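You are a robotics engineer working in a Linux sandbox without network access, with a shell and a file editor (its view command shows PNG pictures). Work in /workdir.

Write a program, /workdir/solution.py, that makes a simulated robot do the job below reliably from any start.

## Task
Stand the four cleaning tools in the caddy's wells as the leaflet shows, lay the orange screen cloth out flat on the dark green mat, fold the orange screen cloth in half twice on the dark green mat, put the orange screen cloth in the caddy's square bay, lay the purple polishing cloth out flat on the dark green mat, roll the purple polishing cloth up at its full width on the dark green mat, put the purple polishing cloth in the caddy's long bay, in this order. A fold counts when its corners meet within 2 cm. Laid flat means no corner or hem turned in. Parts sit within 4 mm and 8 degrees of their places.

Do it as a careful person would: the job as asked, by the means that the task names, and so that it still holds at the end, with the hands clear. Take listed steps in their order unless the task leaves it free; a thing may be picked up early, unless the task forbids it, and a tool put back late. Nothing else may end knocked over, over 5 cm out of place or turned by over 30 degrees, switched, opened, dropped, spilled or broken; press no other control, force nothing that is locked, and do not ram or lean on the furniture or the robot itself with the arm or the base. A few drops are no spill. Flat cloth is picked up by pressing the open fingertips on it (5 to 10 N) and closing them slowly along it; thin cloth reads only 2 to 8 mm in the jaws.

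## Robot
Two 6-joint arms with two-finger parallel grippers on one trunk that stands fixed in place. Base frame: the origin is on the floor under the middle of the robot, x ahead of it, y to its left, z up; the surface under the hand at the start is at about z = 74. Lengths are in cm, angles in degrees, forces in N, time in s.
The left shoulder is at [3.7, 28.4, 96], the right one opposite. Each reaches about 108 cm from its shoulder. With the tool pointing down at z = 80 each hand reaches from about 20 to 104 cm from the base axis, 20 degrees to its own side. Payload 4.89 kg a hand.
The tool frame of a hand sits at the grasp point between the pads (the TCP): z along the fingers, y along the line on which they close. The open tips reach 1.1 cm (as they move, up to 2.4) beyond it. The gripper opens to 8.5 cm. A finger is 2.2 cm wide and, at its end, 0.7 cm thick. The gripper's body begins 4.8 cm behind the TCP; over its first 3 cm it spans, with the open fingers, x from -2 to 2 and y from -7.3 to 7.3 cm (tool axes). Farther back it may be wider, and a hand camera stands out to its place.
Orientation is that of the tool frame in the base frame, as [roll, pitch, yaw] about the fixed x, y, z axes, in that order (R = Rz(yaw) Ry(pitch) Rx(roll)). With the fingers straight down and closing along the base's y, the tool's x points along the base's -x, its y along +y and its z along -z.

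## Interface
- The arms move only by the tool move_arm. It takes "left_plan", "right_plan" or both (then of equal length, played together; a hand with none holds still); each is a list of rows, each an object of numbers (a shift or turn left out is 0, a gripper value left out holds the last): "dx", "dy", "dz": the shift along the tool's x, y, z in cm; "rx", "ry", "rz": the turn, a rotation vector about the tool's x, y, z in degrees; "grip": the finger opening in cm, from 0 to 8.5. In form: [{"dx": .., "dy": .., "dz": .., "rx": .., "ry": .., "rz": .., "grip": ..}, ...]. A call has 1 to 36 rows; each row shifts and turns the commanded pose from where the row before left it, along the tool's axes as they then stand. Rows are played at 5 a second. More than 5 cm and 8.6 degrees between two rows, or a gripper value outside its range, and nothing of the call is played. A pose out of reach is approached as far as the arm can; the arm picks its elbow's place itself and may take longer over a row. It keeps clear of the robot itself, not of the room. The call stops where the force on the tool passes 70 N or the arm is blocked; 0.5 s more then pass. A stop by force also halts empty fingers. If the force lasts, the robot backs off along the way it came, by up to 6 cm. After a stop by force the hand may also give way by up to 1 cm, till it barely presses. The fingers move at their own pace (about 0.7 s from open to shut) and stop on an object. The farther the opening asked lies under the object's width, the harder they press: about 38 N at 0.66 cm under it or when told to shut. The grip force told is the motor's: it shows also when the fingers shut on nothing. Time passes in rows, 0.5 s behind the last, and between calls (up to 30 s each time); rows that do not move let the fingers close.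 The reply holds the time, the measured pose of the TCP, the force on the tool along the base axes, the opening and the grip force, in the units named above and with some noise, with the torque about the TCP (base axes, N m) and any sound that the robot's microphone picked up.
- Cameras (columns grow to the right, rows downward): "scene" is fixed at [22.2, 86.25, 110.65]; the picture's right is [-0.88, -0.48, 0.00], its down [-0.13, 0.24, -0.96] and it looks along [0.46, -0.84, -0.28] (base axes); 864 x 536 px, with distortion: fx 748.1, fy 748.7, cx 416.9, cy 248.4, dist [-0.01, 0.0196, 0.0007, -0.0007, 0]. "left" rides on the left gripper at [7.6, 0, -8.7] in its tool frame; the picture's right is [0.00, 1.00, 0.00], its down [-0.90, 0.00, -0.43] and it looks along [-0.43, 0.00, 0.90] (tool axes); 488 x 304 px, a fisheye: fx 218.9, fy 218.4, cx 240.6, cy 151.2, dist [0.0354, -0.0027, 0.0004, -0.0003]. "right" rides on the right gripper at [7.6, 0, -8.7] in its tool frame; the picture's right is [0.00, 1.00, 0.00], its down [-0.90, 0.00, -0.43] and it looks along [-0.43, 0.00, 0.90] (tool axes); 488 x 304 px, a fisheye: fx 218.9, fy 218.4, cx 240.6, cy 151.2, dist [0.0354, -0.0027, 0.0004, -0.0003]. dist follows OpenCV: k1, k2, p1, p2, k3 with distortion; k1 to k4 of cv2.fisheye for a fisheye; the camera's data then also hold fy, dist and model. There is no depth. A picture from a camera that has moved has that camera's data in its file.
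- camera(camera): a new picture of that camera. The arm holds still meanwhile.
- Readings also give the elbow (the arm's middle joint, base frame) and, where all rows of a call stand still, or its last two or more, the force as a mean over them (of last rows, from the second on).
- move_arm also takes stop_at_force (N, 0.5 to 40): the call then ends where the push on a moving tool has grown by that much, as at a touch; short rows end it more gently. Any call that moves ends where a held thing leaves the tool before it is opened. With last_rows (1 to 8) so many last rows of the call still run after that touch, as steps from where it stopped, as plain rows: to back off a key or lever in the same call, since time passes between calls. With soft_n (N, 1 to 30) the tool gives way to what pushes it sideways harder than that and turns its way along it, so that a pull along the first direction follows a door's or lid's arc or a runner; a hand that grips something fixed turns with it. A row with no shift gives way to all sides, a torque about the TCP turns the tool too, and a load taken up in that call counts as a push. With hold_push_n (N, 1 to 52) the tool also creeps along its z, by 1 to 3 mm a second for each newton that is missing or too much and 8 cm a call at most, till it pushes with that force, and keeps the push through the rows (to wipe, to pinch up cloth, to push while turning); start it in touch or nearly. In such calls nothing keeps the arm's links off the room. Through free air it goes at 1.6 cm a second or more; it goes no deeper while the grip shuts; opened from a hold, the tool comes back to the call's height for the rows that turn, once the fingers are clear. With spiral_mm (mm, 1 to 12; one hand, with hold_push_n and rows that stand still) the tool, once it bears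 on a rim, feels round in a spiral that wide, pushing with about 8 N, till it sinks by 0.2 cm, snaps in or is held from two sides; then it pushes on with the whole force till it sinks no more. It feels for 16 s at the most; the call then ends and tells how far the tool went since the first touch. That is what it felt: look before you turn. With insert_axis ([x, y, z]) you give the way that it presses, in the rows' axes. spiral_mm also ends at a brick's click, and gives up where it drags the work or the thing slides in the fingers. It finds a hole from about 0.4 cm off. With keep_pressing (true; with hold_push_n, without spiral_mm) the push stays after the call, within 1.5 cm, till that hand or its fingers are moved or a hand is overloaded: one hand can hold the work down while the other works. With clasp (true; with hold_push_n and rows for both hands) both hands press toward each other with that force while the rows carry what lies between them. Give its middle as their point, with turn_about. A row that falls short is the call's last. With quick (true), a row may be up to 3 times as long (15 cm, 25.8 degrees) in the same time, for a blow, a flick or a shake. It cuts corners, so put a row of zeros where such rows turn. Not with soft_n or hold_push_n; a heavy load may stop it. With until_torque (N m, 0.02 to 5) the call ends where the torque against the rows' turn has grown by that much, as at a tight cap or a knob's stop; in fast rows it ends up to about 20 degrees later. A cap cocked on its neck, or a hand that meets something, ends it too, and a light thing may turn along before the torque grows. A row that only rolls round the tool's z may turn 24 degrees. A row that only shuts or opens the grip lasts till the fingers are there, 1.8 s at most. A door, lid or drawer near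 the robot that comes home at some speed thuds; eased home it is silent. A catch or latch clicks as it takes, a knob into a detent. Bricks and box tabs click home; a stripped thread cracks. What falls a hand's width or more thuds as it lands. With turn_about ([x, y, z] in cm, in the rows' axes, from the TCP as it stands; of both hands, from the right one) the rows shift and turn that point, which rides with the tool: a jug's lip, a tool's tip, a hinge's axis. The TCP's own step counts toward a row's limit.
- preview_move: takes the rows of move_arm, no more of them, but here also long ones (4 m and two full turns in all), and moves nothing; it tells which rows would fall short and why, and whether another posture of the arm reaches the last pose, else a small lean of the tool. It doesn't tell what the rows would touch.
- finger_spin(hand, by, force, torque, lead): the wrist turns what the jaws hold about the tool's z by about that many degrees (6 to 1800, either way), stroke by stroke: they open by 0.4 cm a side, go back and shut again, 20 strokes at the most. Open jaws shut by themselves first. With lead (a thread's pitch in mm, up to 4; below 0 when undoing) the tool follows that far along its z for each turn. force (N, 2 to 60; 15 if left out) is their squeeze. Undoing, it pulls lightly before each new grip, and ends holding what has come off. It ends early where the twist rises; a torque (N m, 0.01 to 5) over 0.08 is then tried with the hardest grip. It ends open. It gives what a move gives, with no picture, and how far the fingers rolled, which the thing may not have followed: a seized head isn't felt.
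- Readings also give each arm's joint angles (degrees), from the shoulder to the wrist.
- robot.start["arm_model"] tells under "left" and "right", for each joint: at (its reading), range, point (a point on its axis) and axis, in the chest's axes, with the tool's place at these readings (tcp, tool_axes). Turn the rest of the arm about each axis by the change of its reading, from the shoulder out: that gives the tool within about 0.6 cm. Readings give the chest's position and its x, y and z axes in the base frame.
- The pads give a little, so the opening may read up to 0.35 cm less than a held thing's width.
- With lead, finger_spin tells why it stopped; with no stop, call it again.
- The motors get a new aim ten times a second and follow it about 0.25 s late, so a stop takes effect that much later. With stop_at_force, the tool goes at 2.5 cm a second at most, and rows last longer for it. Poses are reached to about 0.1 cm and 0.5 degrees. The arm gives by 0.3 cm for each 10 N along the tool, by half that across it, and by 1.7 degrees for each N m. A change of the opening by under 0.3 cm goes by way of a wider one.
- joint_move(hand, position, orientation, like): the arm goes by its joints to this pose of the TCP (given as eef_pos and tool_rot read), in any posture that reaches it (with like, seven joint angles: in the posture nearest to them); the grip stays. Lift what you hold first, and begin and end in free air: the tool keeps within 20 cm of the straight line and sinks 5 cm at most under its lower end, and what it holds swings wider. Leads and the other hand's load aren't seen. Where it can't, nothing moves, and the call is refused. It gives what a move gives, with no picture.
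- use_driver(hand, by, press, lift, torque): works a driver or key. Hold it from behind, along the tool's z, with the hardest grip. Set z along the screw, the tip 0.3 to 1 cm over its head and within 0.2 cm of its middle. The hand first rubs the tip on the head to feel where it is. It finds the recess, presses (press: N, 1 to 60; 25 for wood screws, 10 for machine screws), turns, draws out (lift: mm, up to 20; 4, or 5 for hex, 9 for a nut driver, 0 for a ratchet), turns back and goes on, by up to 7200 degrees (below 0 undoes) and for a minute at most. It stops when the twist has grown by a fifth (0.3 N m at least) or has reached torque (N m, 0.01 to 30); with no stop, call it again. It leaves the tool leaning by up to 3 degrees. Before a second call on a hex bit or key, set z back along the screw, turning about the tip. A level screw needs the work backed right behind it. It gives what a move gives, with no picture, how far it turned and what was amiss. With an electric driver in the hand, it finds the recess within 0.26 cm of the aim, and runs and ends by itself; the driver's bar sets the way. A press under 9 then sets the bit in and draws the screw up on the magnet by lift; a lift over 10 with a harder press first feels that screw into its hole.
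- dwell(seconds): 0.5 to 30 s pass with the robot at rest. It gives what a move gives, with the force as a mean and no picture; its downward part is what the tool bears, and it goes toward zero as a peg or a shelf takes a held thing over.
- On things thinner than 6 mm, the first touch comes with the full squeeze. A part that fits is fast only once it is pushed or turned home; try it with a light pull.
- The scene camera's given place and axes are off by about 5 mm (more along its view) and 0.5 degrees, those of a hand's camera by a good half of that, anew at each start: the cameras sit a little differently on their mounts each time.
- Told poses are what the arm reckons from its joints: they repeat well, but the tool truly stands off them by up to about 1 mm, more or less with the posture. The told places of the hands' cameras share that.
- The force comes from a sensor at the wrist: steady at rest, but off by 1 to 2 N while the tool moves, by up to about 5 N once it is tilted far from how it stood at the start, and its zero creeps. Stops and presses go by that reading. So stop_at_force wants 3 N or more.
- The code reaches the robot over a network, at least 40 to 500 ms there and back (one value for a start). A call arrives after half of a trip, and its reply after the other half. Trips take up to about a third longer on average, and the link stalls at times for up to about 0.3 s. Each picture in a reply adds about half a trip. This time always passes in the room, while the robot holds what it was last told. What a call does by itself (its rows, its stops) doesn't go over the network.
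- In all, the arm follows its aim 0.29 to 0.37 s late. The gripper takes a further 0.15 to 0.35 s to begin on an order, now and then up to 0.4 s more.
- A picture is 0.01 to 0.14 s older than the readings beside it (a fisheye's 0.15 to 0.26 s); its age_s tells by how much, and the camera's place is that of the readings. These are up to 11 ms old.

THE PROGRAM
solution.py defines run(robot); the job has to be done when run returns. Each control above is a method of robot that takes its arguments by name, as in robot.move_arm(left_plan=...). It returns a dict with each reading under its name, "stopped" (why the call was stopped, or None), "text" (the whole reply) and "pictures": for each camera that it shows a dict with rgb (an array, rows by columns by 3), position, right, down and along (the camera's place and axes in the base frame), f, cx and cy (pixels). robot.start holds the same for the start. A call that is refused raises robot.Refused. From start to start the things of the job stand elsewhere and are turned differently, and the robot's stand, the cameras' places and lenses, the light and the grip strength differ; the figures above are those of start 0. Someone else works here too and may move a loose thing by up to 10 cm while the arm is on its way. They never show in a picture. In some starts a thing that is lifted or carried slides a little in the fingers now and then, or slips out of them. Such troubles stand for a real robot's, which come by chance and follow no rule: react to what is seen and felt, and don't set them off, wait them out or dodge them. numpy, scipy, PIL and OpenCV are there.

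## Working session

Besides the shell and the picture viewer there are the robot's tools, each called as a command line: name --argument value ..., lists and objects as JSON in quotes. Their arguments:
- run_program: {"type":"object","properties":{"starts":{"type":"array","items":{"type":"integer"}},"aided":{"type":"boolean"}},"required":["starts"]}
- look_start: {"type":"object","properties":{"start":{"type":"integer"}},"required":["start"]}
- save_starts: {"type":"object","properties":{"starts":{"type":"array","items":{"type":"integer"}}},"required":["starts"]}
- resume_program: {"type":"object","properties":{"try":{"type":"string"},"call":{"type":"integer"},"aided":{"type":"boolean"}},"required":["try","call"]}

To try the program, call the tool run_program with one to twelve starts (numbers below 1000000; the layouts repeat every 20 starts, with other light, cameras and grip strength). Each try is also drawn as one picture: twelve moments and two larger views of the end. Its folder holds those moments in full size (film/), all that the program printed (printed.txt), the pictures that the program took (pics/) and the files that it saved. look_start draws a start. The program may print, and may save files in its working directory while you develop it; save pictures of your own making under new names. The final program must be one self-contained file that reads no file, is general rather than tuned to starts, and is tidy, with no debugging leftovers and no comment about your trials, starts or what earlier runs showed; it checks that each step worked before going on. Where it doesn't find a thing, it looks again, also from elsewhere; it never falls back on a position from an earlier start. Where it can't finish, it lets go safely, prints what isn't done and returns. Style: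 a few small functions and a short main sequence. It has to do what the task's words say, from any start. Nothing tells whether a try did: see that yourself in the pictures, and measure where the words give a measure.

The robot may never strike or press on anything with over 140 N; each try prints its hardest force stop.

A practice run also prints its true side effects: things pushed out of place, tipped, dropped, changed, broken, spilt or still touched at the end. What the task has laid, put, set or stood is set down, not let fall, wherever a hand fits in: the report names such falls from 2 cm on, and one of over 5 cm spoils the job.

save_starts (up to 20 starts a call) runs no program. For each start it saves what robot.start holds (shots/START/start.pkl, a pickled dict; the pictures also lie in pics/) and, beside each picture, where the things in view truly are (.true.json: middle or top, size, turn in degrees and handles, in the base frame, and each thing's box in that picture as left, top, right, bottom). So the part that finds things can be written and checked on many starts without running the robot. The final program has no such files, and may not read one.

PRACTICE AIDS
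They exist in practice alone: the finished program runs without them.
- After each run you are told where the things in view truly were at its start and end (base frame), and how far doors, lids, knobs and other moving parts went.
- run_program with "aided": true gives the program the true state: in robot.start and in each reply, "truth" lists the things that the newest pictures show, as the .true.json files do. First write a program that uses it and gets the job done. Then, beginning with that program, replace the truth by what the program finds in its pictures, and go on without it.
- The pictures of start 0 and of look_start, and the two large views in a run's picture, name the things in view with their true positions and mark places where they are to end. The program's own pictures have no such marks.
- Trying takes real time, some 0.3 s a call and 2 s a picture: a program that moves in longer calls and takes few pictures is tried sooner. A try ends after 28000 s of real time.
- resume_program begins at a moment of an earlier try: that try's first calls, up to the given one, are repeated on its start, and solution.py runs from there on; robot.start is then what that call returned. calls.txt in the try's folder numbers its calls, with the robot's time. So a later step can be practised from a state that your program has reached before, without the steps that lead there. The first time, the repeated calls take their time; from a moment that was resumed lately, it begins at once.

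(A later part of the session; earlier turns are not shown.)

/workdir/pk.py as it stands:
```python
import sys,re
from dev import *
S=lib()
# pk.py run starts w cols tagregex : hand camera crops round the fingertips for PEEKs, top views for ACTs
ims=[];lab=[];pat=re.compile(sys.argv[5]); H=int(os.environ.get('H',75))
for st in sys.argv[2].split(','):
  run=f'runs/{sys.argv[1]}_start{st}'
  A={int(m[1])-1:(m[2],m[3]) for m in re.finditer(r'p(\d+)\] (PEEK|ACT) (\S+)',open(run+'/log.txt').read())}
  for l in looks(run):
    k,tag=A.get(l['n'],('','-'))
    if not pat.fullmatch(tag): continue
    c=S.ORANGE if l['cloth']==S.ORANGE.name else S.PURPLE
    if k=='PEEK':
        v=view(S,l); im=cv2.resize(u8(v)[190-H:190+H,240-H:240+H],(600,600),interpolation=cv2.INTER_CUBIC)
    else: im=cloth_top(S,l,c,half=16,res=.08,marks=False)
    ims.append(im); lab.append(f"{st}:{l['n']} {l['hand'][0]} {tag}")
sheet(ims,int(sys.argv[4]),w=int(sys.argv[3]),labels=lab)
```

run_program --starts '[8,9,10,11,12,13,14,15,16,17,18,19]' --aided true

```text
start 8: the program ran to its end; ended at 871 s after 359 calls; force stops 0; side effects: none; picture: runs/030_start8/film.png
truly, at the start (base frame, cm): cleaning caddy middle [62.7, -36.7, 75.7], turned -172.0 degrees; swab tube middle [76.2, -16.3, 78.2], turned -56.0 degrees; screen cleaner bottle middle [64.4, 6.5, 80.2], turned 0.0 degrees; keyboard brush middle [62.3, -14.1, 80.0], turned -79.0 degrees; air blower middle [47.6, -10.6, 80.3], turned -88.0 degrees; orange screen cloth middle [55.4, 34.0, 76.3], its own corners [[57.3, 34.7, 74.1], [61.0, 27.7, 74.1], [52.3, 24.3, 74.1], [53.4, 41.4, 74.1]], 22% lying open; dark green mat top [59.8, 7.0, 74.0], turned -90.0 degrees; caddy's square bay top [66.0, -29.8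, 74.4], turned -172.0 degrees; purple polishing cloth middle [78.5, 41.3, 75.8], its own corners [[74.4, 37.8, 74.1], [80.7, 29.9, 74.3], [85.7, 36.6, 74.3], [78.2, 52.3, 74.1]], 31% lying open; caddy's long bay top [54.0, -37.9, 74.4], turned -172.0 degrees; leaflet middle [93.1, -23.1, 87.3], turned -81.0 degrees
truly, at the end (base frame, cm): cleaning caddy middle [62.7, -36.7, 75.7], turned -172.0 degrees; swab tube middle [69.6, -41.2, 78.6], turned -57.0 degrees; screen cleaner bottle middle [74.3, -47.6, 80.6], turned 0.0 degrees; keyboard brush middle [61.4, -42.3, 80.4], turned -79.0 degrees; air blower middle [66.3, -48.1, 80.7], turned -68.0 degrees; orange screen cloth middle [62.3, 0.2, 74.8], its own corners [[57.8, -16.3, 74.3], [53.6, -2.7, 75.2], [63.5, 17.2, 74.2], [58.9, 1.9, 74.5]], 36% lying open; dark green mat top [59.8, 7.0, 74.0], turned -90.0 degrees; caddy's square bay top [66.0, -29.8, 74.4], turned -172.0 degrees; purple polishing cloth middle [78.5, 41.3, 75.8], its own corners [[74.4, 37.8, 74.1], [80.7, 29.9, 74.3], [85.7, 36.6, 74.3], [78.2, 52.3, 74.1]], 31% lying open; caddy's long bay top [54.0, -37.9, 74.4], turned -172.0 degrees

start 9: the program ran to its end; ended at 1076 s after 477 calls; force stops 0; side effects: none; picture: runs/030_start9/film.png
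truly, at the start (base frame, cm): cleaning caddy middle [72.6, -38.5, 75.7], turned 42.0 degrees; swab tube middle [73.7, 8.4, 78.2], turned -65.0 degrees; screen cleaner bottle middle [87.1, -6.2, 80.2], turned -12.0 degrees; keyboard brush middle [66.5, -14.4, 80.0], turned -122.0 degrees; air blower middle [92.3, -12.8, 80.3], turned -95.0 degrees; orange screen cloth middle [62.6, 47.3, 76.0], its own corners [[64.3, 49.6, 74.1], [68.8, 41.8, 74.1], [69.0, 38.3, 76.2], [52.9, 51.4, 74.1]], 27% lying open; dark green mat top [69.8, 12.0, 74.0], turned -90.0 degrees; caddy's square bay top [73.7, -46.1, 74.4], turned 42.0 degrees; purple polishing cloth middle [86.8, 42.4, 75.7], its own corners [[81.3, 42.2, 74.1], [84.4, 32.5, 74.1], [90.2, 34.7, 75.4], [93.2, 49.5, 74.1]], 29% lying open; caddy's long bay top [79.1, -32.6, 74.4], turned 42.0 degrees
truly, at the end (base frame, cm): cleaning caddy middle [72.6, -38.5, 75.7], turned 42.0 degrees; swab tube middle [64.4, -38.6, 78.6], turned -65.0 degrees; screen cleaner bottle middle [56.7, -36.0, 80.6], turned -11.0 degrees; keyboard brush middle [70.3, -33.1, 80.4], turned -122.0 degrees; air blower middle [63.2, -31.2, 80.7], turned -104.0 degrees; orange screen cloth middle [62.6, 47.8, 76.0], its own corners [[64.3, 49.6, 74.1], [69.2, 42.4, 74.1], [70.6, 41.3, 74.8], [52.9, 51.4, 74.1]], 25% lying open; dark green mat top [69.8, 12.0, 74.0], turned -90.0 degrees; caddy's square bay top [73.7, -46.1, 74.4], turned 42.0 degrees; purple polishing cloth middle [79.0, -32.3, 76.9], its own corners [[81.7, -39.3, 75.1], [73.9, -27.3, 76.2], [74.6, -27.2, 74.5], [85.4, -35.8, 74.5]], 17% lying open; caddy's long bay top [79.1, -32.6, 74.4], turned 42.0 degrees; leaflet middle [106.8, -6.7, 87.3], turned -90.0 degrees

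start 10: the program ran to its end; ended at 940 s after 474 calls; force stops 0; side effects: none; picture: runs/030_start10/film.png
truly, at the start (base frame, cm): cleaning caddy middle [77.5, -52.0, 75.7], turned 75.0 degrees; swab tube middle [74.0, -17.6, 78.2], turned 89.0 degrees; screen cleaner bottle middle [67.9, -13.0, 80.2], turned -8.0 degrees; keyboard brush middle [74.0, -29.0, 80.0], turned -90.0 degrees; air blower middle [83.9, -13.8, 80.3], turned 35.0 degrees; orange screen cloth middle [63.6, 32.0, 76.2], its own corners [[64.7, 33.2, 74.1], [67.5, 25.5, 74.1], [67.2, 22.1, 77.2], [54.8, 38.3, 74.1]], 24% lying open; dark green mat top [69.8, -3.0, 74.0], turned -90.0 degrees; caddy's square bay top [82.6, -57.7, 74.4], turned 75.0 degrees; purple polishing cloth middle [84.3, 31.5, 75.6], its own corners [[77.8, 29.9, 74.1], [80.9, 20.4, 76.2], [88.5, 22.2, 74.3], [94.4, 39.7, 74.1]], 36% lying open; caddy's long bay top [79.8, -43.6, 74.4], turned 75.0 degrees
truly, at the end (base frame, cm): cleaning caddy middle [77.5, -52.1, 75.7], turned 74.0 degrees; swab tube middle [70.7, -56.7, 78.6], turned 89.0 degrees; screen cleaner bottle middle [62.9, -58.5, 80.6], turned -9.0 degrees; keyboard brush middle [72.8, -48.8, 80.4], turned -89.0 degrees; air blower middle [65.6, -50.9, 80.7], turned 44.0 degrees; orange screen cloth middle [57.0, 4.6, 74.5], its own corners [[50.4, 12.5, 74.1], [51.4, 12.8, 74.6], [47.9, -6.0, 74.0], [52.9, 13.7, 74.1]], 36% lying open; dark green mat top [69.8, -3.0, 74.0], turned -90.0 degrees; caddy's square bay top [82.5, -57.9, 74.4], turned 74.0 degrees; purple polishing cloth middle [84.3, 31.5, 75.6], its own corners [[77.8, 29.9, 74.1], [80.9, 20.4, 76.2], [88.5, 22.2, 74.3], [94.4, 39.7, 74.1]], 36%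 lying open; caddy's long bay top [79.9, -43.7, 74.4], turned 74.0 degrees

start 11: the program ran to its end; ended at 1022 s after 502 calls; force stops 0; side effects: none; picture: runs/030_start11/film.png
truly, at the start (base frame, cm): cleaning caddy middle [78.9, -41.0, 75.7], turned -127.0 degrees; swab tube middle [76.4, -4.2, 78.2], turned -86.0 degrees; screen cleaner bottle middle [85.9, -13.7, 80.2], turned -130.0 degrees; keyboard brush middle [69.8, -14.8, 80.0], turned -68.0 degrees; air blower middle [85.3, 8.1, 80.3], turned 76.0 degrees; orange screen cloth middle [68.4, 44.4, 76.4], its own corners [[70.6, 43.8, 74.1], [66.9, 36.2, 74.1], [64.7, 37.5, 74.8], [61.9, 53.6, 74.2]], 19% lying open; dark green mat top [74.8, 7.0, 74.0], turned -90.0 degrees; caddy's square bay top [76.3, -33.9, 74.4], turned -127.0 degrees; purple polishing cloth middle [91.3, 37.1, 76.0], its own corners [[88.4, 34.1, 74.1], [92.3, 27.8, 74.9], [99.1, 33.6, 74.1], [89.4, 36.1, 78.0]], 22% lying open; caddy's long bay top [73.6, -48.1, 74.4], turned -127.0 degrees
truly, at the end (base frame, cm): cleaning caddy middle [78.8, -40.9, 75.7], turned -126.0 degrees; swab tube middle [87.0, -39.1, 78.6], turned -85.0 degrees; screen cleaner bottle middle [94.7, -40.1, 80.6], turned -131.0 degrees; keyboard brush middle [82.0, -45.8, 80.4], turned -66.0 degrees; air blower middle [89.5, -46.3, 80.7], turned 26.0 degrees; orange screen cloth middle [77.3, -34.6, 76.1], its own corners [[72.0, -44.3, 74.5], [75.4, -30.8, 75.5], [75.2, -27.0, 74.5], [74.8, -24.6, 74.5]], 29% lying open; dark green mat top [74.8, 7.0, 74.0], turned -90.0 degrees; caddy's square bay top [76.2, -33.7, 74.4], turned -126.0 degrees; purple polishing cloth middle [73.1, -47.2, 77.1], its own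 corners [[67.6, -43.4, 74.5], [78.7, -53.3, 77.6], [79.1, -47.7, 74.5], [71.9, -40.1, 77.0]], 16% lying open; caddy's long bay top [73.6, -48.0, 74.4], turned -126.0 degrees

start 12: the program ran to its end; ended at 774 s after 300 calls; force stops 0; side effects: none; picture: runs/030_start12/film.png
truly, at the start (base frame, cm): cleaning caddy middle [73.7, -50.7, 75.7], turned -88.0 degrees; swab tube middle [69.5, -10.3, 78.2], turned -5.0 degrees; screen cleaner bottle middle [77.1, -12.3, 80.2], turned 83.0 degrees; keyboard brush middle [69.8, -25.5, 80.0], turned -61.0 degrees; air blower middle [80.7, 1.3, 80.3], turned 143.0 degrees; orange screen cloth middle [64.7, 32.8, 76.2], its own corners [[66.5, 32.8, 74.3], [66.6, 24.1, 74.1], [63.5, 24.5, 74.1], [57.5, 40.6, 74.1]], 22% lying open; dark green mat top [69.8, -3.0, 74.0], turned -90.0 degrees; caddy's square bay top [67.1, -46.7, 74.4], turned -88.0 degrees; purple polishing cloth middle [88.7, 28.8, 75.6], its own corners [[83.5, 25.5, 74.1], [87.3, 16.3, 74.2], [93.5, 22.4, 75.5], [92.9, 33.8, 74.1]], 33% lying open; caddy's long bay top [74.0, -59.4, 74.4], turned -88.0 degrees
truly, at the end (base frame, cm): cleaning caddy middle [73.7, -50.7, 75.7], turned -88.0 degrees; swab tube middle [78.8, -44.2, 78.6], turned -8.0 degrees; screen cleaner bottle middle [85.7, -40.2, 80.6], turned 83.0 degrees; keyboard brush middle [79.1, -52.6, 80.4], turned -61.0 degrees; air blower middle [85.4, -48.4, 80.7], turned 174.0 degrees; orange screen cloth middle [63.4, 34.6, 75.7], its own corners [[66.3, 33.1, 74.2], [64.9, 26.5, 74.1], [59.3, 26.3, 74.1], [57.8, 43.5, 74.1]], 22% lying open; dark green mat top [69.8, -3.0, 74.0], turned -90.0 degrees; caddy's square bay top [67.1, -46.7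, 74.4], turned -88.0 degrees; purple polishing cloth middle [67.5, 0.1, 74.5], its own corners [[57.2, 10.6, 74.6], [53.6, -11.1, 75.1], [84.2, -10.8, 74.1], [81.7, 12.5, 74.1]], 75% lying open; caddy's long bay top [74.0, -59.4, 74.4], turned -88.0 degrees

start 13: the program ran to its end; ended at 821 s after 349 calls; force stops 0; side effects: none; picture: runs/030_start13/film.png
truly, at the start (base frame, cm): cleaning caddy middle [70.4, -39.9, 75.7], turned 13.0 degrees; swab tube middle [55.9, -5.5, 78.2], turned 91.0 degrees; screen cleaner bottle middle [84.0, -12.9, 80.2], turned 78.0 degrees; keyboard brush middle [61.2, -18.4, 80.0], turned -108.0 degrees; air blower middle [75.2, -10.1, 80.3], turned 107.0 degrees; orange screen cloth middle [61.7, 40.3, 76.2], its own corners [[64.0, 40.3, 74.1], [62.0, 31.5, 74.1], [59.5, 32.8, 74.6], [56.0, 49.4, 74.1]], 19% lying open; dark green mat top [69.8, 7.0, 74.0], turned -90.0 degrees; caddy's square bay top [67.7, -47.1, 74.4], turned 13.0 degrees; purple polishing cloth middle [86.2, 35.0, 75.9], its own corners [[81.6, 34.4, 74.1], [85.8, 25.0, 74.1], [93.4, 28.2, 74.1], [87.1, 35.3, 81.4]], 29% lying open; caddy's long bay top [78.9, -38.0, 74.4], turned 13.0 degrees
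truly, at the end (base frame, cm): cleaning caddy middle [70.1, -39.8, 75.7], turned 12.0 degrees; swab tube middle [62.9, -35.7, 78.6], turned 91.0 degrees; screen cleaner bottle middle [57.7, -29.8, 80.6], turned 78.0 degrees; keyboard brush middle [70.9, -34.2, 80.4], turned -108.0 degrees; air blower middle [65.7, -28.6, 80.7], turned 158.0 degrees; orange screen cloth middle [59.5, 6.7, 74.2], its own corners [[47.2, -6.3, 73.2], [71.1, -4.0, 74.1], [68.1, 20.3, 74.1], [49.2, 17.0, 74.2]], 90% lying open; dark green mat top [69.8, 7.0, 74.0], turned -90.0 degrees; caddy's square bay top [67.3, -46.9, 74.4], turned 12.0 degrees; purple polishing cloth middle [86.2, 35.0, 75.9], its own corners [[81.6, 34.4, 74.1], [85.8, 25.0, 74.1], [93.4, 28.2, 74.1], [87.1, 35.3, 81.4]], 29% lying open; caddy's long bay top [78.6, -38.0, 74.4], turned 12.0 degrees

start 14: the program ran to its end; ended at 889 s after 387 calls; force stops 0; side effects: none; picture: runs/030_start14/film.png
truly, at the start (base frame, cm): cleaning caddy middle [67.0, -48.9, 75.7], turned -104.0 degrees; swab tube middle [68.1, -14.6, 78.2], turned 92.0 degrees; screen cleaner bottle middle [67.0, -21.9, 80.2], turned -141.0 degrees; keyboard brush middle [62.9, -28.6, 80.0], turned -86.0 degrees; air blower middle [76.1, -8.4, 80.3], turned 62.0 degrees; orange screen cloth middle [55.5, 25.9, 76.1], its own corners [[57.5, 25.9, 74.1], [54.5, 17.5, 74.1], [55.7, 18.1, 74.3], [48.9, 35.0, 74.1]], 19% lying open; dark green mat top [64.8, -3.0, 74.0], turned -90.0 degrees; caddy's square bay top [61.8, -43.3, 74.4], turned -104.0 degrees; purple polishing cloth middle [83.0, 26.4, 75.9], its own corners [[76.5, 25.1, 74.1], [76.6, 17.5, 76.4], [88.2, 18.6, 74.3], [93.1, 37.1, 74.1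]], 32% lying open; caddy's long bay top [64.9, -57.4, 74.4], turned -104.0 degrees; leaflet middle [98.4, -33.0, 87.3], turned -94.0 degrees
truly, at the end (base frame, cm): cleaning caddy middle [67.0, -48.9, 75.7], turned -104.0 degrees; swab tube middle [73.7, -44.1, 78.6], turned 52.0 degrees; screen cleaner bottle middle [81.4, -42.0, 80.6], turned -151.0 degrees; keyboard brush middle [71.7, -52.1, 80.4], turned -86.0 degrees; air blower middle [78.9, -49.7, 80.7], turned 72.0 degrees; orange screen cloth middle [63.3, 9.4, 75.3], its own corners [[55.3, 2.8, 75.9], [59.1, 21.3, 76.1], [61.1, 3.6, 74.9], [67.7, -0.9, 74.1]], 36% lying open; dark green mat top [64.8, -3.0, 74.0], turned -90.0 degrees; caddy's square bay top [61.8, -43.3, 74.4], turned -104.0 degrees; purple polishing cloth middle [83.0, 26.4, 75.9], its own corners [[76.5, 25.1, 74.1], [76.6, 17.5, 76.4], [88.2, 18.6, 74.3], [93.1, 37.1, 74.1]], 32% lying open; caddy's long bay top [64.9, -57.4, 74.4], turned -104.0 degrees

start 15: the program ran to its end; ended at 960 s after 407 calls; force stops 0; side effects: none; picture: runs/030_start15/film.png
truly, at the start (base frame, cm): cleaning caddy middle [67.0, -50.6, 75.7], turned -172.0 degrees; swab tube middle [62.5, -15.5, 78.2], turned -136.0 degrees; screen cleaner bottle middle [84.8, -18.5, 80.2], turned -155.0 degrees; keyboard brush middle [68.2, -24.7, 80.0], turned -87.0 degrees; air blower middle [60.3, -8.5, 80.3], turned -67.0 degrees; orange screen cloth middle [57.6, 31.8, 76.0], its own corners [[59.6, 32.2, 74.3], [59.6, 24.3, 74.1], [61.9, 22.5, 77.4], [49.8, 39.8, 74.1]], 24% lying open; dark green mat top [64.8, -3.0, 74.0], turned -90.0 degrees; caddy's square bay top [70.4, -43.7, 74.4], turned -172.0 degrees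; purple polishing cloth middle [78.8, 24.2, 76.0], its own corners [[74.2, 22.5, 74.1], [79.5, 13.8, 74.1], [85.6, 19.6, 76.0], [76.3, 22.6, 77.8]], 24% lying open; caddy's long bay top [58.4, -51.8, 74.4], turned -172.0 degrees
truly, at the end (base frame, cm): cleaning caddy middle [67.0, -50.6, 75.7], turned -172.0 degrees; swab tube middle [73.9, -55.2, 78.6], turned -115.0 degrees; screen cleaner bottle middle [78.6, -61.5, 80.6], turned -155.0 degrees; keyboard brush middle [65.7, -56.3, 80.4], turned -87.0 degrees; air blower middle [70.6, -61.9, 80.7], turned -67.0 degrees; orange screen cloth middle [56.4, 32.2, 75.8], its own corners [[59.3, 32.1, 74.3], [57.5, 25.3, 74.1], [60.6, 24.8, 75.7], [49.8, 39.8, 74.2]], 23% lying open; dark green mat top [64.8, -3.0, 74.0], turned -90.0 degrees; caddy's square bay top [70.4, -43.7, 74.4], turned -172.0 degrees; purple polishing cloth middle [58.1, -50.9, 75.9], its own corners [[59.8, -61.3, 74.5], [57.1, -40.7, 74.5], [54.7, -39.7, 76.3], [61.2, -59.3, 74.6]], 19% lying open; caddy's long bay top [58.4, -51.8, 74.4], turned -172.0 degrees

start 16: the program ran to its end; ended at 980 s after 398 calls; force stops 0; side effects: none; picture: runs/030_start16/film.png
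truly, at the start (base frame, cm): cleaning caddy middle [59.9, -47.3, 75.7], turned 106.0 degrees; swab tube middle [42.9, -24.0, 78.2], turned -36.0 degrees; screen cleaner bottle middle [64.7, -21.9, 80.2], turned -175.0 degrees; keyboard brush middle [49.5, -24.3, 80.0], turned -102.0 degrees; air blower middle [72.2, -22.7, 80.3], turned 90.0 degrees; orange screen cloth middle [49.4, 30.2, 76.3], its own corners [[51.5, 30.8, 74.1], [50.7, 21.9, 74.1], [47.9, 22.5, 75.2], [41.5, 37.9, 74.1]], 17% lying open; dark green mat top [54.8, -3.0, 74.0], turned -90.0 degrees; caddy's square bay top [67.2, -49.6, 74.4], turned 106.0 degrees; purple polishing cloth middle [71.6, 26.2, 75.6], its own corners [[66.6, 24.6, 74.1], [70.5, 14.9, 74.1], [77.2, 20.0, 74.9], [73.9, 38.7, 74.1]], 33% lying open; caddy's long bay top [57.4, -39.0, 74.4], turned 106.0 degrees; leaflet middle [90.3, -23.9, 87.3], turned -90.0 degrees
truly, at the end (base frame, cm): cleaning caddy middle [59.9, -47.3, 75.7], turned 106.0 degrees; swab tube middle [56.5, -54.9, 78.6], turned -37.0 degrees; screen cleaner bottle middle [50.9, -60.6, 80.6], turned -175.0 degrees; keyboard brush middle [54.1, -47.0, 80.4], turned -102.0 degrees; air blower middle [49.2, -52.6, 80.7], turned 130.0 degrees; orange screen cloth middle [67.5, -49.2, 75.9], its own corners [[63.3, -50.7, 74.5], [64.7, -56.2, 75.4], [62.6, -55.0, 74.5], [63.7, -52.1, 74.5]], 19% lying open; dark green mat top [54.8, -3.0, 74.0], turned -90.0 degrees; caddy's square bay top [67.2, -49.6, 74.4], turned 106.0 degrees; purple polishing cloth middle [71.6, 26.2, 75.6], its own corners [[66.6, 24.6, 74.1], [69.6, 15.2, 74.3], [77.2, 20.0, 74.9], [73.9, 38.7, 74.1]], 33% lying open; caddy's long bay top [57.4, -39.0, 74.4], turned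 106.0 degrees; leaflet middle [90.3, -23.9, 87.3], turned -90.0 degrees

start 17: the program ran to its end; ended at 834 s after 328 calls; force stops 0; side effects: none; picture: runs/030_start17/film.png
truly, at the start (base frame, cm): cleaning caddy middle [67.1, -54.0, 75.7], turned 70.0 degrees; swab tube middle [58.7, -22.0, 78.2], turned 135.0 degrees; screen cleaner bottle middle [68.3, -31.5, 80.2], turned 11.0 degrees; keyboard brush middle [54.5, -30.5, 80.0], turned -77.0 degrees; air blower middle [66.3, -9.0, 80.3], turned 154.0 degrees; orange screen cloth middle [58.8, 24.4, 76.2], its own corners [[59.9, 26.0, 74.1], [63.0, 18.4, 74.1], [65.7, 15.9, 75.1], [47.6, 30.0, 74.2]], 27% lying open; dark green mat top [64.8, -8.0, 74.0], turned -90.0 degrees; caddy's square bay top [71.7, -60.1, 74.4], turned 70.0 degrees; purple polishing cloth middle [84.6, 20.8, 75.5], its own corners [[78.4, 17.8, 74.1], [82.8, 8.8, 74.1], [90.9, 12.2, 74.1], [93.3, 28.5, 74.1]], 39% lying open; caddy's long bay top [70.2, -45.8, 74.4], turned 70.0 degrees; leaflet middle [98.3, -35.9, 87.3], turned -91.0 degrees
truly, at the end (base frame, cm): cleaning caddy middle [67.1, -54.0, 75.7], turned 70.0 degrees; swab tube middle [60.0, -57.9, 78.6], turned 136.0 degrees; screen cleaner bottle middle [52.0, -59.0, 80.6], turned 10.0 degrees; keyboard brush middle [62.7, -50.2, 80.4], turned -77.0 degrees; air blower middle [55.5, -51.7, 80.7], turned 164.0 degrees; orange screen cloth middle [64.0, -5.4, 74.5], its own corners [[51.9, -18.3, 74.1], [73.2, -15.9, 74.5], [77.3, 7.2, 74.6], [56.2, 7.5, 74.2]], 82% lying open; dark green mat top [64.8, -8.0, 74.0], turned -90.0 degrees; caddy's square bay top [71.7, -60.1, 74.4], turned 70.0 degrees; purple polishing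 cloth middle [84.6, 20.8, 75.5], its own corners [[78.4, 17.8, 74.1], [82.8, 8.8, 74.1], [90.9, 12.2, 74.1], [93.3, 28.5, 74.1]], 39% lying open; caddy's long bay top [70.2, -45.8, 74.4], turned 70.0 degrees

start 18: the program ran to its end; ended at 793 s after 346 calls; force stops 0; side effects: none; picture: runs/030_start18/film.png
truly, at the start (base frame, cm): cleaning caddy middle [72.4, -34.1, 75.7], turned -95.0 degrees; swab tube middle [77.5, -6.0, 78.2], turned -124.0 degrees; screen cleaner bottle middle [65.3, -13.0, 80.2], turned 72.0 degrees; keyboard brush middle [70.7, -16.0, 80.0], turned -90.0 degrees; air blower middle [92.1, -14.9, 80.3], turned 2.0 degrees; orange screen cloth middle [67.4, 43.4, 76.1], its own corners [[70.4, 44.3, 74.1], [72.1, 36.3, 74.1], [69.4, 31.6, 76.4], [56.5, 50.1, 74.2]], 33% lying open; dark green mat top [74.8, 7.0, 74.0], turned -90.0 degrees; caddy's square bay top [66.4, -29.3, 74.4], turned -95.0 degrees; purple polishing cloth middle [90.8, 45.7, 75.9], its own corners [[86.8, 42.5, 74.1], [91.2, 36.1, 76.7], [98.4, 41.6, 74.1], [89.6, 49.5, 80.1]], 30% lying open; caddy's long bay top [71.6, -42.8, 74.4], turned -95.0 degrees
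truly, at the end (base frame, cm): cleaning caddy middle [72.4, -34.1, 75.7], turned -95.0 degrees; swab tube middle [78.3, -28.3, 78.6], turned -121.0 degrees; screen cleaner bottle middle [85.7, -25.2, 80.6], turned 66.0 degrees; keyboard brush middle [77.6, -36.6, 80.4], turned -90.0 degrees; air blower middle [84.3, -33.1, 80.7], turned 12.0 degrees; orange screen cloth middle [67.1, 43.7, 75.9], its own corners [[70.4, 44.3, 74.2], [71.7, 37.1, 74.1], [68.4, 31.9, 75.5], [56.5, 50.1, 74.2]], 33% lying open; dark green mat top [74.8, 7.0, 74.0], turned -90.0 degrees; caddy's square bay top [66.4, -29.3, 74.4], turned -95.0 degrees; purple polishing cloth middle [73.5, 23.7, 74.9], its own corners [[74.4, 21.2, 76.1], [73.4, 32.6, 75.6], [72.0, 9.5, 75.8], [77.0, 10.3, 74.9]], 43% lying open; caddy's long bay top [71.6, -42.8, 74.4], turned -95.0 degrees

start 19: the program ran to its end; ended at 869 s after 308 calls; force stops 0; side effects: none; picture: runs/030_start19/film.png
truly, at the start (base frame, cm): cleaning caddy middle [57.8, -54.0, 75.7], turned -96.0 degrees; swab tube middle [48.2, -25.7, 78.2], turned 35.0 degrees; screen cleaner bottle middle [58.2, -27.6, 80.2], turned 84.0 degrees; keyboard brush middle [44.9, -32.9, 80.0], turned -93.0 degrees; air blower middle [54.3, -17.7, 80.3], turned -113.0 degrees; orange screen cloth middle [48.7, 27.3, 76.0], its own corners [[51.9, 27.5, 74.1], [54.2, 19.0, 74.1], [50.0, 17.3, 75.0], [39.0, 34.9, 74.1]], 30% lying open; dark green mat top [54.8, -8.0, 74.0], turned -90.0 degrees; caddy's square bay top [51.9, -49.1, 74.4], turned -96.0 degrees; purple polishing cloth middle [71.9, 22.6, 75.7], its own corners [[66.6, 19.9, 74.1], [73.9, 11.3, 74.2], [80.5, 17.0, 74.1], [79.6, 31.5, 74.1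]], 34% lying open; caddy's long bay top [56.8, -62.7, 74.4], turned -96.0 degrees; leaflet middle [86.5, -19.0, 87.3], turned -89.0 degrees
truly, at the end (base frame, cm): cleaning caddy middle [57.8, -54.0, 75.7], turned -96.0 degrees; swab tube middle [63.8, -48.4, 78.6], turned 24.0 degrees; screen cleaner bottle middle [71.2, -45.5, 80.6], turned 84.0 degrees; keyboard brush middle [62.8, -56.5, 80.4], turned -92.0 degrees; air blower middle [69.7, -53.3, 80.7], turned -93.0 degrees; orange screen cloth middle [59.6, -6.2, 74.6], its own corners [[50.2, -8.2, 74.3], [63.4, -17.3, 74.2], [47.1, -4.9, 75.1], [63.3, 9.9, 74.1]], 48% lying open; dark green mat top [54.8, -8.0, 74.0], turned -90.0 degrees; caddy's square bay top [51.9, -49.1, 74.4], turned -96.0 degrees; purple polishing cloth middle [71.9, 22.6, 75.7], its own corners [[66.6, 19.9, 74.1], [73.9, 11.3, 74.2], [80.5, 17.0, 74.1], [79.6, 31.5, 74.1]], 34% lying open; caddy's long bay top [56.8, -62.7, 74.4], turned -96.0 degrees; leaflet middle [86.5, -19.0, 87.3], turned -89.0 degrees
```

```bash
cd /workdir; cat sm.py; python3 sm.py 030 | cut -c1-900
```

```text
import sys,re,glob
# one-line-per-start summary
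for d in sorted(glob.glob(f'runs/{sys.argv[1]}_*'),key=lambda d:int(d.split('start')[1])):
    o=[];last=''
    for l in open(d+'/log.txt'):
        m=re.match(r'\[(\d+)s/\d+ p(\d+)\] (.*)',l)
        if 'CRASH' in l or 'Error' in l or 'Failed:' in l: o.append(l.strip()[:80])
        if not m: continue
        t,p,r=m.groups()
        if r.startswith(('orange','purple')): w=r.split(); last=f"{w[1][1:-1]}/{w[2][1:] if w[2][0]=='0' else w[2]}"
        elif r.startswith('ACT folded') or r.startswith('ACT bay'): o.append(r.split()[1]+re.sub(r'\s+',' ',(re.search(r'TF (\[.*\])',r) or [0,r[4:]])[1]))
        elif r.startswith('ACT rolled'): o.append(r[4:])
        elif r.startswith('ACT'): o.append(f"{last} {r.split()[1]}"); last=''
        elif r.startswith('ends'): o.append('/'.join(str(round(x)) for x in eval(r[5:r.index(']')+1])))
        elif r.startswith(('TOOLS','FLAT','STOWED','DONE','fallen','moved','slide')): o.append(f"{last} <{t}s p{p} {r[:12]}>"); last=''
    print(d.split('start')[1]+':',' '.join(o),f'END {t}')
8:  <303s p48 slide -0.6 0>  <307s p49 slide -0.6 0>  <323s p51 TOOLS done> 18.4/.22 open 14.8/.41 open 19.5/.21 open 19.5/.22 open 15.9/.38 open 13.3/.36 <870s p73 FLAT 0.36> END 870
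9:  <200s p35 TOOLS done> 22.9/.27 open 15.2/.55 lay 11.8/.63 lay 2.6/.91 lay 2.1/.9 lay 2.7/.93 drag 2.8/.93 unfurl 2.6/.92 unfurl 5.3/.87 drag 1.1/1.02 unfurl 1.1/1.0 unfurl 2.3/.96 lay 1.9/.94 drag 2.3/.94 unfurl 3.3/.91 unfurl 3.8/.9 drag 3.4/.92 unfurl 2.3/.93 <793s p63 FLAT 0.93> 28/28 25/25 20/21 16/16 11/12 9/10 9/10 9/10 5/6 rolled 5.99 26.87 bay[ 1.9 8.7 10.4 11.5 18.6 20.4]  <1076s p96 STOWED 0 2.1> END 1076
10:  <200s p35 TOOLS done> 21.4/.25 open 15.6/.58 lay 3.1/.88 drag 2.7/.89 unfurl 2.0/.92 unfurl 3.7/.92 drag 0.7/.99 <406s p45 FLAT 0.99> folded[ 1.4 4.7 24.2 25.2 26.2 27.2] folded[ 2.9 4.3 5.2 19. 21.5 23.6] 16.6/.39 open 16.3/.55 lay 1.4/.96 drag 1.1/1.01 unfurl 1.0/1.01 unfurl 1.0/1.01 unfurl 0.8/1.01 centre 0.4/1.01 <746s p80 FLAT 1.01> folded[25. 25.2 25.4 26.2 35.2 36.8] 0.9/.98 drag 0.9/1.01 unfurl 0.5/1.02 <821s p85 FLAT 1.02> folded[ 0.3 3.1 24.9 25. 26.4 26.5] folded[ 1.2 1.8 2.8 18.7 19.1 20.3] 12.2/.37 <940s p109 FLAT 0.37> END 940
11:  <175s p35 TOOLS done> 23.4/.2 open 15.6/.57 lay 2.9/.9 drag 0.8/1.01 <365s p44 FLAT 1.01> folded[ 0.4 1.2 25.7 25.7 26. 26. ] folded[0.2 0.3 0.5 1.6 1.7 1.9] bay[2.3 3.1 4.2 4.4 4.6 4.9]  <521s p72 STOWED D Tru> bay[1. 2.5 3.5 3.5 3.6 5.7]  <560s p79 STOWED Y Fal> bay[ 2.4 3.9 6.3 14. 17.6 19.9]  <604s p86 STOWED S Fal> 25.4/.21 open 17.8/.53 lay 2.4/.91 <781s p94 FLAT 0.91> 28/28 23/23 21/22 16/16 13/12 10/10 8/8 8/7 rolled 7.39 25.92 bay[ 2.4 3.9 6.3 14. 17.6 19.9]  <1022s p124 STOWED 0 2.1> END 1022
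12:  <64s p15 slide 0.6 0.>  <197s p35 TOOLS done> 21.9/.31 open 16.5/.36 open 19.8/.36 open 15.1/.42 open 15.6/.56 lay 16.1/.57 lay 6.1/.69 lay 6.1/.75 <773s p58 FLAT 0.75> END 773
13:  <200s p32 slide -0.6 0>  <236s p39 fallen air b>  <267s p41 fallen air b>  <341s p49 TOOLS done> 18.9/.2 open 18.6/.3 open 18.4/.3 open 15.7/.52 lay 9.4/.67 lay 2.5/.9 drag 2.7/.9 unfurl 2.3/.92 unfurl 3.3/.89 <820s p71 FLAT 0.89> END 820
14:  <184s p35 TOOLS done> 18.4/.2 open 17.6/.48 lay 10.2/.61 lay 3.8/.79 lay 1.4/.95 drag 1.3/1.01 unfurl 0.9/1.01 unfurl 0.5/1.01 centre 0.5/1.01 <561s p53 FLAT 1.01> folded[ 0.5 0.8 25.8 26.1 26.3 26.6] folded[ 0.6 2. 2.6 14.3 14.8 16.3] 17.6/.36 open 14.9/.37 open 16.7/.39 <888s p84 FLAT 0.39> END 888
15:  <199s p35 TOOLS done> 21.2/.22 open 19.7/.29 open 12.3/.57 lay 12.2/.57 lay 3.0/.91 drag 2.0/.95 unfurl 2.0/.97 unfurl 0.6/1.0 centre 0.7/1.02 <629s p54 FLAT 1.02> 32/30 25/26 21/22 15/16 10/10 7/7 rolled 6.96 25.61 bay[ 3.5 7. 7.5 12.2 16.4 18.5]  <856s p78 STOWED 0 2.1> bay[ 3.5 7. 7.5 12.2 16.4 18.5]  <905s p84 STOWED 9.5 0> bay[ 3.5 7. 7.5 12.2 16.4 18.5]  <960s p90 STOWED 6 0 T> END 960
16:  <240s p35 TOOLS done> 23.0/.19 open 16.8/.52 lay 2.1/.94 drag 2.1/.95 unfurl 1.6/.96 unfurl 1.9/.93 drag 1.2/.98 unfurl 1.4/.96 unfurl 1.9/.95 lay 1.8/.96 drag 2.0/.97 unfurl 1.7/.95 unfurl 0.9/1.0 unfurl 0.5/1.01 centre 0.5/1.03 <771s p60 FLAT 1.03> folded[ 2.2 3.5 25.7 26.2 26.5 26.7] folded[1.1 2.1 2.6 3.2 3.4 3.5] bay[1.5 2.6 3.1 4.3 4.4 5.7]  <979s p88 STOWED X Fal> END 979
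17:  <200s p35 TOOLS done> 19.1/.28 open 12.1/.32 open 15.8/.42 lay 3.2/.86 lay 3.7/.82 lay 3.9/.79 lay 2.3/.88 drag 2.7/.88 unfurl 2.9/.9 unfurl 2.6/.89 drag 2.5/.9 unfurl 1.9/.92 unfurl 4.6/.86 <834s p60 FLAT 0.86> END 834
18:  <178s p36 TOOLS done> 20.1/.29 open 12.6/.53 lay 8.0/.76 lay 1.5/.98 drag 1.4/1.0 unfurl 1.3/.99 unfurl 1.3/.99 unfurl 1.2/.99 unfurl 24.9/.15 open 19.3/.34 open 17.7/.43 <792s p65 FLAT 0.43> END 792
19:  <232s p35 TOOLS done> 17.8/.32 open 13.7/.38 open 16.9/.37 open 16.0/.37 open 17.5/.5 <868s p56 FLAT 0.5> END 868
```

```bash
cd /workdir; for s in 10 11 14 16; do echo == $s; head -1 runs/030_start$s/log.txt | cut -c1-120; awk '/FLAT/{f=1} /orange \[|purple \[/{f=0} f' runs/030_start$s/log.txt | grep -v PEEK | grep -E "FLAT|pinched|folded|SNAP (low|set|ironed)|STOP|SHORT|TXT" | head -22 | sed 's/, 74\./ ./g; s/\/[0-9]* p/ p/' | cut -c1-170; done; H=80 python3 pk.py 030 10,11,14,16 150 11 'low|set|folded'
```

```text
== 10
[28s/50 p11] 10 {'hem': 2.2, 'along': (0.07, 0.3), 'loose': 2, 'tilt': 48, 'stow': 'D', 'rub': 4, 'ahead': 6, 'gentle': 
[406s p45] FLAT 0.99
[416s p45] pinched [0.21, 0.24] [0.17, 0.2]
[425s p49] SNAP low [[50.1, -12.8 .1], [52.5, 13.5 .1], [53.3, 13.5, 75.2], [53.7, -13.0, 75.0]] 76.2 [0.15, 0.24]
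[430s p52] SNAP set [[50.0, -12.8 .2], [52.5, 13.5 .1], [50.9, 12.1 .6], [51.7, -13.1, 76.3]] 76.3 [2.97, 3.03]
[444s p55] SNAP ironed [[49.6, -12.7 .1], [52.2, 13.5 .1], [49.9, 11.8 .1], [50.4, -13.6, 75.0]] 75.8 [8.04, 8.04]
[457s p56] SNAP ironed2 [[49.0, -12.6 .1], [51.5, 13.5 .1], [47.3, 11.5 .2], [49.5, -13.6 .9]] 75.5 [8.04, 8.07]
[468s p58] ACT folded [14.85, 27.54] [0.53, 0.57, 0.78, 1.94] TF [ 1.4  4.7 24.2 25.2 26.2 27.2] top 1.5
[476s p58] pinched [0.24] [0.57]
[484s p61] SNAP low [[47.0, -9.4 .5], [51.5, 13.5 .1], [47.4, 11.7 .2], [48.6, 9.4, 75.0]] 77.5 [0.12, 8.49]
[489s p63] SNAP set [[47.0, -9.5 .7], [51.5, 13.8 .1], [47.4, 11.9 .1], [48.7, 9.5 .9]] 77.4 [3.0, 8.49]
[503s p65] SNAP ironed [[46.9, -9.3 .4], [51.5, 13.8 .1], [47.4, 12.0 .1], [48.6, 9.7 .8]] 77.3 [8.04, 8.49]
[515s p66] SNAP ironed2 [[47.0, -9.4 .6], [51.5, 13.8 .1], [47.5, 12.1 .1], [48.6, 9.5 .6]] 77.3 [8.04, 8.49]
[518s p67] ACT folded [14.95, 23.61] [7.3, 0.49, 0.33, 0.05] TF [ 2.9  4.3  5.2 19.  21.5 23.6] top 3.3
[746s p80] FLAT 1.01
[757s p80] pinched [0.21, 0.0] [0.18, 0.22]
[769s p81] ACT folded [26.09, 26.86] [1.03, 0.79, 0.67, 0.25] TF [25.  25.2 25.4 26.2 35.2 36.8] top 1.3
[821s p85] FLAT 1.02
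[831s p85] pinched [0.24, 0.33] [0.16, 0.21]
[839s p89] SNAP low [[54.6, 12.8, 75.4], [54.7, -12.5, 75.2], [53.2, -13.0 .3], [53.6, 13.4 .1]] 76.3 [0.24, 0.21]
[844s p92] SNAP set [[52.5, 11.9 .4], [53.6, -13.1 .6], [53.2, -13.1 .3], [53.7, 13.4 .1]] 75.4 [3.03, 3.0]
[859s p95] SNAP ironed [[50.3, 11.8 .1], [52.5, -13.2 .5], [52.5, -13.1 .3], [53.0, 13.4 .1]] 75.4 [8.04, 8.04]
[871s p96] SNAP ironed2 [[50.1, 11.8 .1], [52.1, -13.1 .4], [52.4, -13.0 .3], [52.7, 13.4 .1]] 75.4 [8.07, 8.01]
== 11
   TXT 3.9 right hand out of reach, approached as far as the arm can: row 8 (row 8: joint 3 at its end (1 is at the shou
[365s p44] FLAT 1.01
[375s p44] pinched [0.4, 0.23] [0.15, 0.21]
[383s p48] SNAP low [[64.0, 16.1 .1], [65.0, 14.2, 76.4], [66.7, -9.9, 75.0], [63.6, -10.2 .9]] 76.4 [0.23, 0.23]
[388s p51] SNAP set [[63.9, 16.1 .2], [64.0, 15.4 .8], [64.8, -10.0, 75.5], [63.5, -10.2 .4]] 75.7 [3.04, 3.04]
[402s p54] SNAP ironed [[60.9, 16.0 .2], [60.8, 15.6 .6], [61.0, -10.1, 75.3], [60.4, -10.3 .3]] 75.3 [7.99, 7.99]
   STOP 414.4 stopped in row 4 (left hand): the held thing left the tool; the commanded pose is now the measured one
   SHORT 414.4 [(array([66.58, 14.87, 87.57]), array([66.54, 14.91, 78.2 ])), (array([66.38, -9.07, 87.56]), array([66.36, -9.09, 78.31]))]
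[416s p55] SNAP ironed2 [[60.0, 15.9 .1], [59.8, 15.6 .3], [59.7, -10.1, 75.3], [59.1, -10.1 .3]] 75.3 [8.05, 8.09]
[428s p57] ACT folded [13.53, 27.04] [0.57, 0.72, 0.61, 0.33] TF [ 0.4  1.2 25.7 25.7 26.  26. ] top 1.3
[437s p57] pinched [0.43] [0.19]
[444s p60] SNAP low [[60.0, 15.9 .1], [59.9, 15.7 .2], [61.3, 15.7, 75.7], [62.9, 11.6, 77.2]] 78.2 [0.4, 8.48]
[449s p62] SNAP set [[60.0, 16.7 .1], [59.9, 16.5 .3], [59.8, 16.5 .4], [60.3, 14.9, 77.3]] 77.3 [3.0, 8.48]
[463s p64] SNAP ironed [[60.0, 19.4 .1], [59.9, 19.2 .3], [59.7, 19.2 .3], [60.1, 18.1, 77.0]] 77.0 [8.05, 8.48]
[476s p65] SNAP ironed2 [[60.1, 19.7 .1], [60.0, 19.5 .2], [59.7, 19.6 .3], [59.7, 19.3, 75.9]] 75.9 [7.99, 8.48]
[479s p66] ACT folded [13.85, 13.97] [0.36, 0.53, 0.44, 0.42] TF [0.2 0.3 0.5 1.6 1.7 1.9] top 1.9
[494s p66] pinched [0.4] [0.36]
[509s p70] SNAP low [[62.5, 4.1 .2], [67.2, 5.9, 75.1], [66.9, 5.8, 75.3], [66.4, 5.2, 79.5]] 79.5 [8.42, 0.4]
[517s p71] SNAP set [[62.4, 4.1 .2], [66.7, 6.4 .1], [65.0, 7.9 .1], [63.6, 7.4, 76.8]] 76.8 [8.42, 5.21]
[538s p73] pinched [0.89] [0.52]
[548s p77] SNAP low [[64.0, 5.6 .5], [67.3, 4.0 .8], [65.5, 5.1 .1], [66.5, 7.9, 75.0]] 78.9 [8.42, 0.69]
[558s p78] SNAP set [[64.1, 5.6 .2], [67.1, 3.9 .6], [65.1, 5.4 .1], [64.7, 9.0 .1]] 78.0 [8.42, 8.51]
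[572s p80] pinched [0.49] [0.38]
== 14
[29s/53 p11] 14 {'hem': 2.2, 'along': (0.07, 0.3), 'loose': 2, 'tilt': 48, 'stow': 'D', 'rub': 4, 'ahead': 6, 'gentle': 
[561s p53] FLAT 1.01
[571s p53] pinched [0.2, 0.15] [0.17, 0.08]
[580s p57] SNAP low [[47.9, 13.0, 75.6], [48.1, -12.8, 75.7], [47.9, -13.8 .2], [47.4, 12.7 .1]] 75.7 [0.2, 0.15]
[586s p60] SNAP set [[47.8, 13.1 .6], [47.4, -13.1 .5], [47.7, -13.8 .4], [47.3, 12.7 .3]] 75.1 [2.99, 2.97]
[602s p63] SNAP ironed [[47.2, 13.0 .6], [46.9, -13.2 .3], [47.3, -13.7 .2], [46.9, 12.7 .3]] 75.2 [8.03, 8.03]
[614s p64] SNAP ironed2 [[46.7, 12.9 .6], [46.4, -13.2 .2], [47.0, -13.7 .2], [46.7, 12.6 .2]] 75.2 [8.07, 8.03]
[624s p65] ACT folded [13.84, 27.13] [0.25, 0.87, 0.4, 0.55] TF [ 0.5  0.8 25.8 26.1 26.3 26.6] top 1.2
[632s p65] pinched [0.29] [0.33]
[641s p68] SNAP low [[46.7, 12.9 .5], [48.6, 10.1, 76.9], [42.2, -4.2, 73.7], [46.5, 12.6 .1]] 77.0 [0.24, 8.32]
[646s p70] SNAP set [[46.7, 13.0 .7], [46.9, 11.3, 76.7], [42.0, -4.1, 73.8], [46.6, 12.6 .3]] 76.8 [3.04, 8.32]
[661s p72] SNAP ironed [[46.7, 13.6 .6], [46.6, 14.8, 76.1], [41.2, -0.3, 73.3], [46.6, 13.1 .1]] 76.7 [8.03, 8.32]
   STOP 672.0 stopped in row 4 (left hand): the held thing left the tool; the commanded pose is now the measured one
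   SHORT 672.0 [(array([47.7 , 10.25, 87.64]), array([47.77, 10.34, 78.38]))]
[673s p73] SNAP ironed2 [[46.7, 13.7 .5], [46.5, 15.1, 75.9], [41.2, 0.0, 73.0], [46.6, 13.2 .1]] 76.7 [8.03, 8.32]
[677s p74] ACT folded [17.3, 20.22] [5.59, 2.29, 3.71, 1.82] TF [ 0.6  2.   2.6 14.3 14.8 16.3] top 2.7
[888s p84] FLAT 0.39
== 16
[38s/63 p11] 16 {'hem': 2.6, 'along': (0.2, 0.5), 'loose': 2, 'tilt': 0, 'stow': 'D', 'rub': 2, 'ahead': 6, 'gentle': 2,
[771s p60] FLAT 1.03
[784s p60] pinched [0.24, 0.19] [0.16, 0.24]
[794s p64] SNAP low [[46.3, 13.6 .1], [45.0, -13.2 .1], [44.2, -10.7, 77.1], [49.3, 12.0, 76.7]] 77.1 [0.24, 0.19]
[805s p67] SNAP set [[45.9, 13.5 .1], [44.4, -13.2 .1], [42.0, -12.5 .1], [44.4, 13.2 .9]] 75.4 [4.64, 4.64]
[822s p70] SNAP ironed [[45.5, 13.7 .1], [43.3, -13.0 .1], [40.1, -12.1 .1], [43.6, 13.6 .2]] 75.2 [8.05, 7.99]
[838s p71] SNAP ironed2 [[45.1, 13.7 .1], [42.8, -12.9 .1], [39.4, -11.9 .1], [42.9, 13.6 .2]] 75.2 [8.05, 8.05]
[853s p73] ACT folded [14.91, 27.5] [0.35, 0.39, 1.15, 0.76] TF [ 2.2  3.5 25.7 26.2 26.5 26.7] top 1.2
[864s p73] pinched [0.24] [0.23]
[874s p76] SNAP low [[45.3, 13.5 .1], [47.6, 10.2, 76.6], [43.8, 15.4, 76.7], [43.1, 13.5 .1]] 77.5 [0.24, 8.45]
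[884s p78] SNAP set [[45.3, 13.6 .1], [46.4, 12.1, 77.1], [43.8, 16.6 .2], [43.1, 13.6 .1]] 78.5 [4.64, 8.45]
   STOP 898.3 stopped in row 3 (left hand): the held thing left the tool; the commanded pose is now the measured one
   SHORT 898.3 [(array([49.41, 10.86, 87.55]), array([49.38, 10.95, 77.08]))]
[900s p80] SNAP ironed [[45.2, 13.7 .1], [45.6, 13.9, 75.2], [43.7, 16.7 .2], [43.1, 13.7 .1]] 78.5 [8.05, 8.45]
[916s p81] SNAP ironed2 [[45.4, 13.9 .1], [45.7, 14.3, 75.1], [44.0, 17.1 .3], [43.3, 14.0 .1]] 78.4 [8.05, 8.45]
[921s p82] ACT folded [14.78, 15.53] [0.87, 2.51, 0.48, 1.05] TF [1.1 2.1 2.6 3.2 3.4 3.5] top 4.4
[941s p82] pinched [1.19] [0.58]
[962s p86] SNAP low [[63.3, -50.6 .5], [66.6, -53.9, 76.3], [62.8, -55.0 .5], [63.7, -52.1 .5]] 79.4 [8.45, 0.73]
[974s p87] SNAP set [[63.3, -50.7 .5], [64.7, -56.2, 75.4], [62.6, -55.0 .5], [63.7, -52.1 .5]] 78.5 [8.45, 8.53]
```

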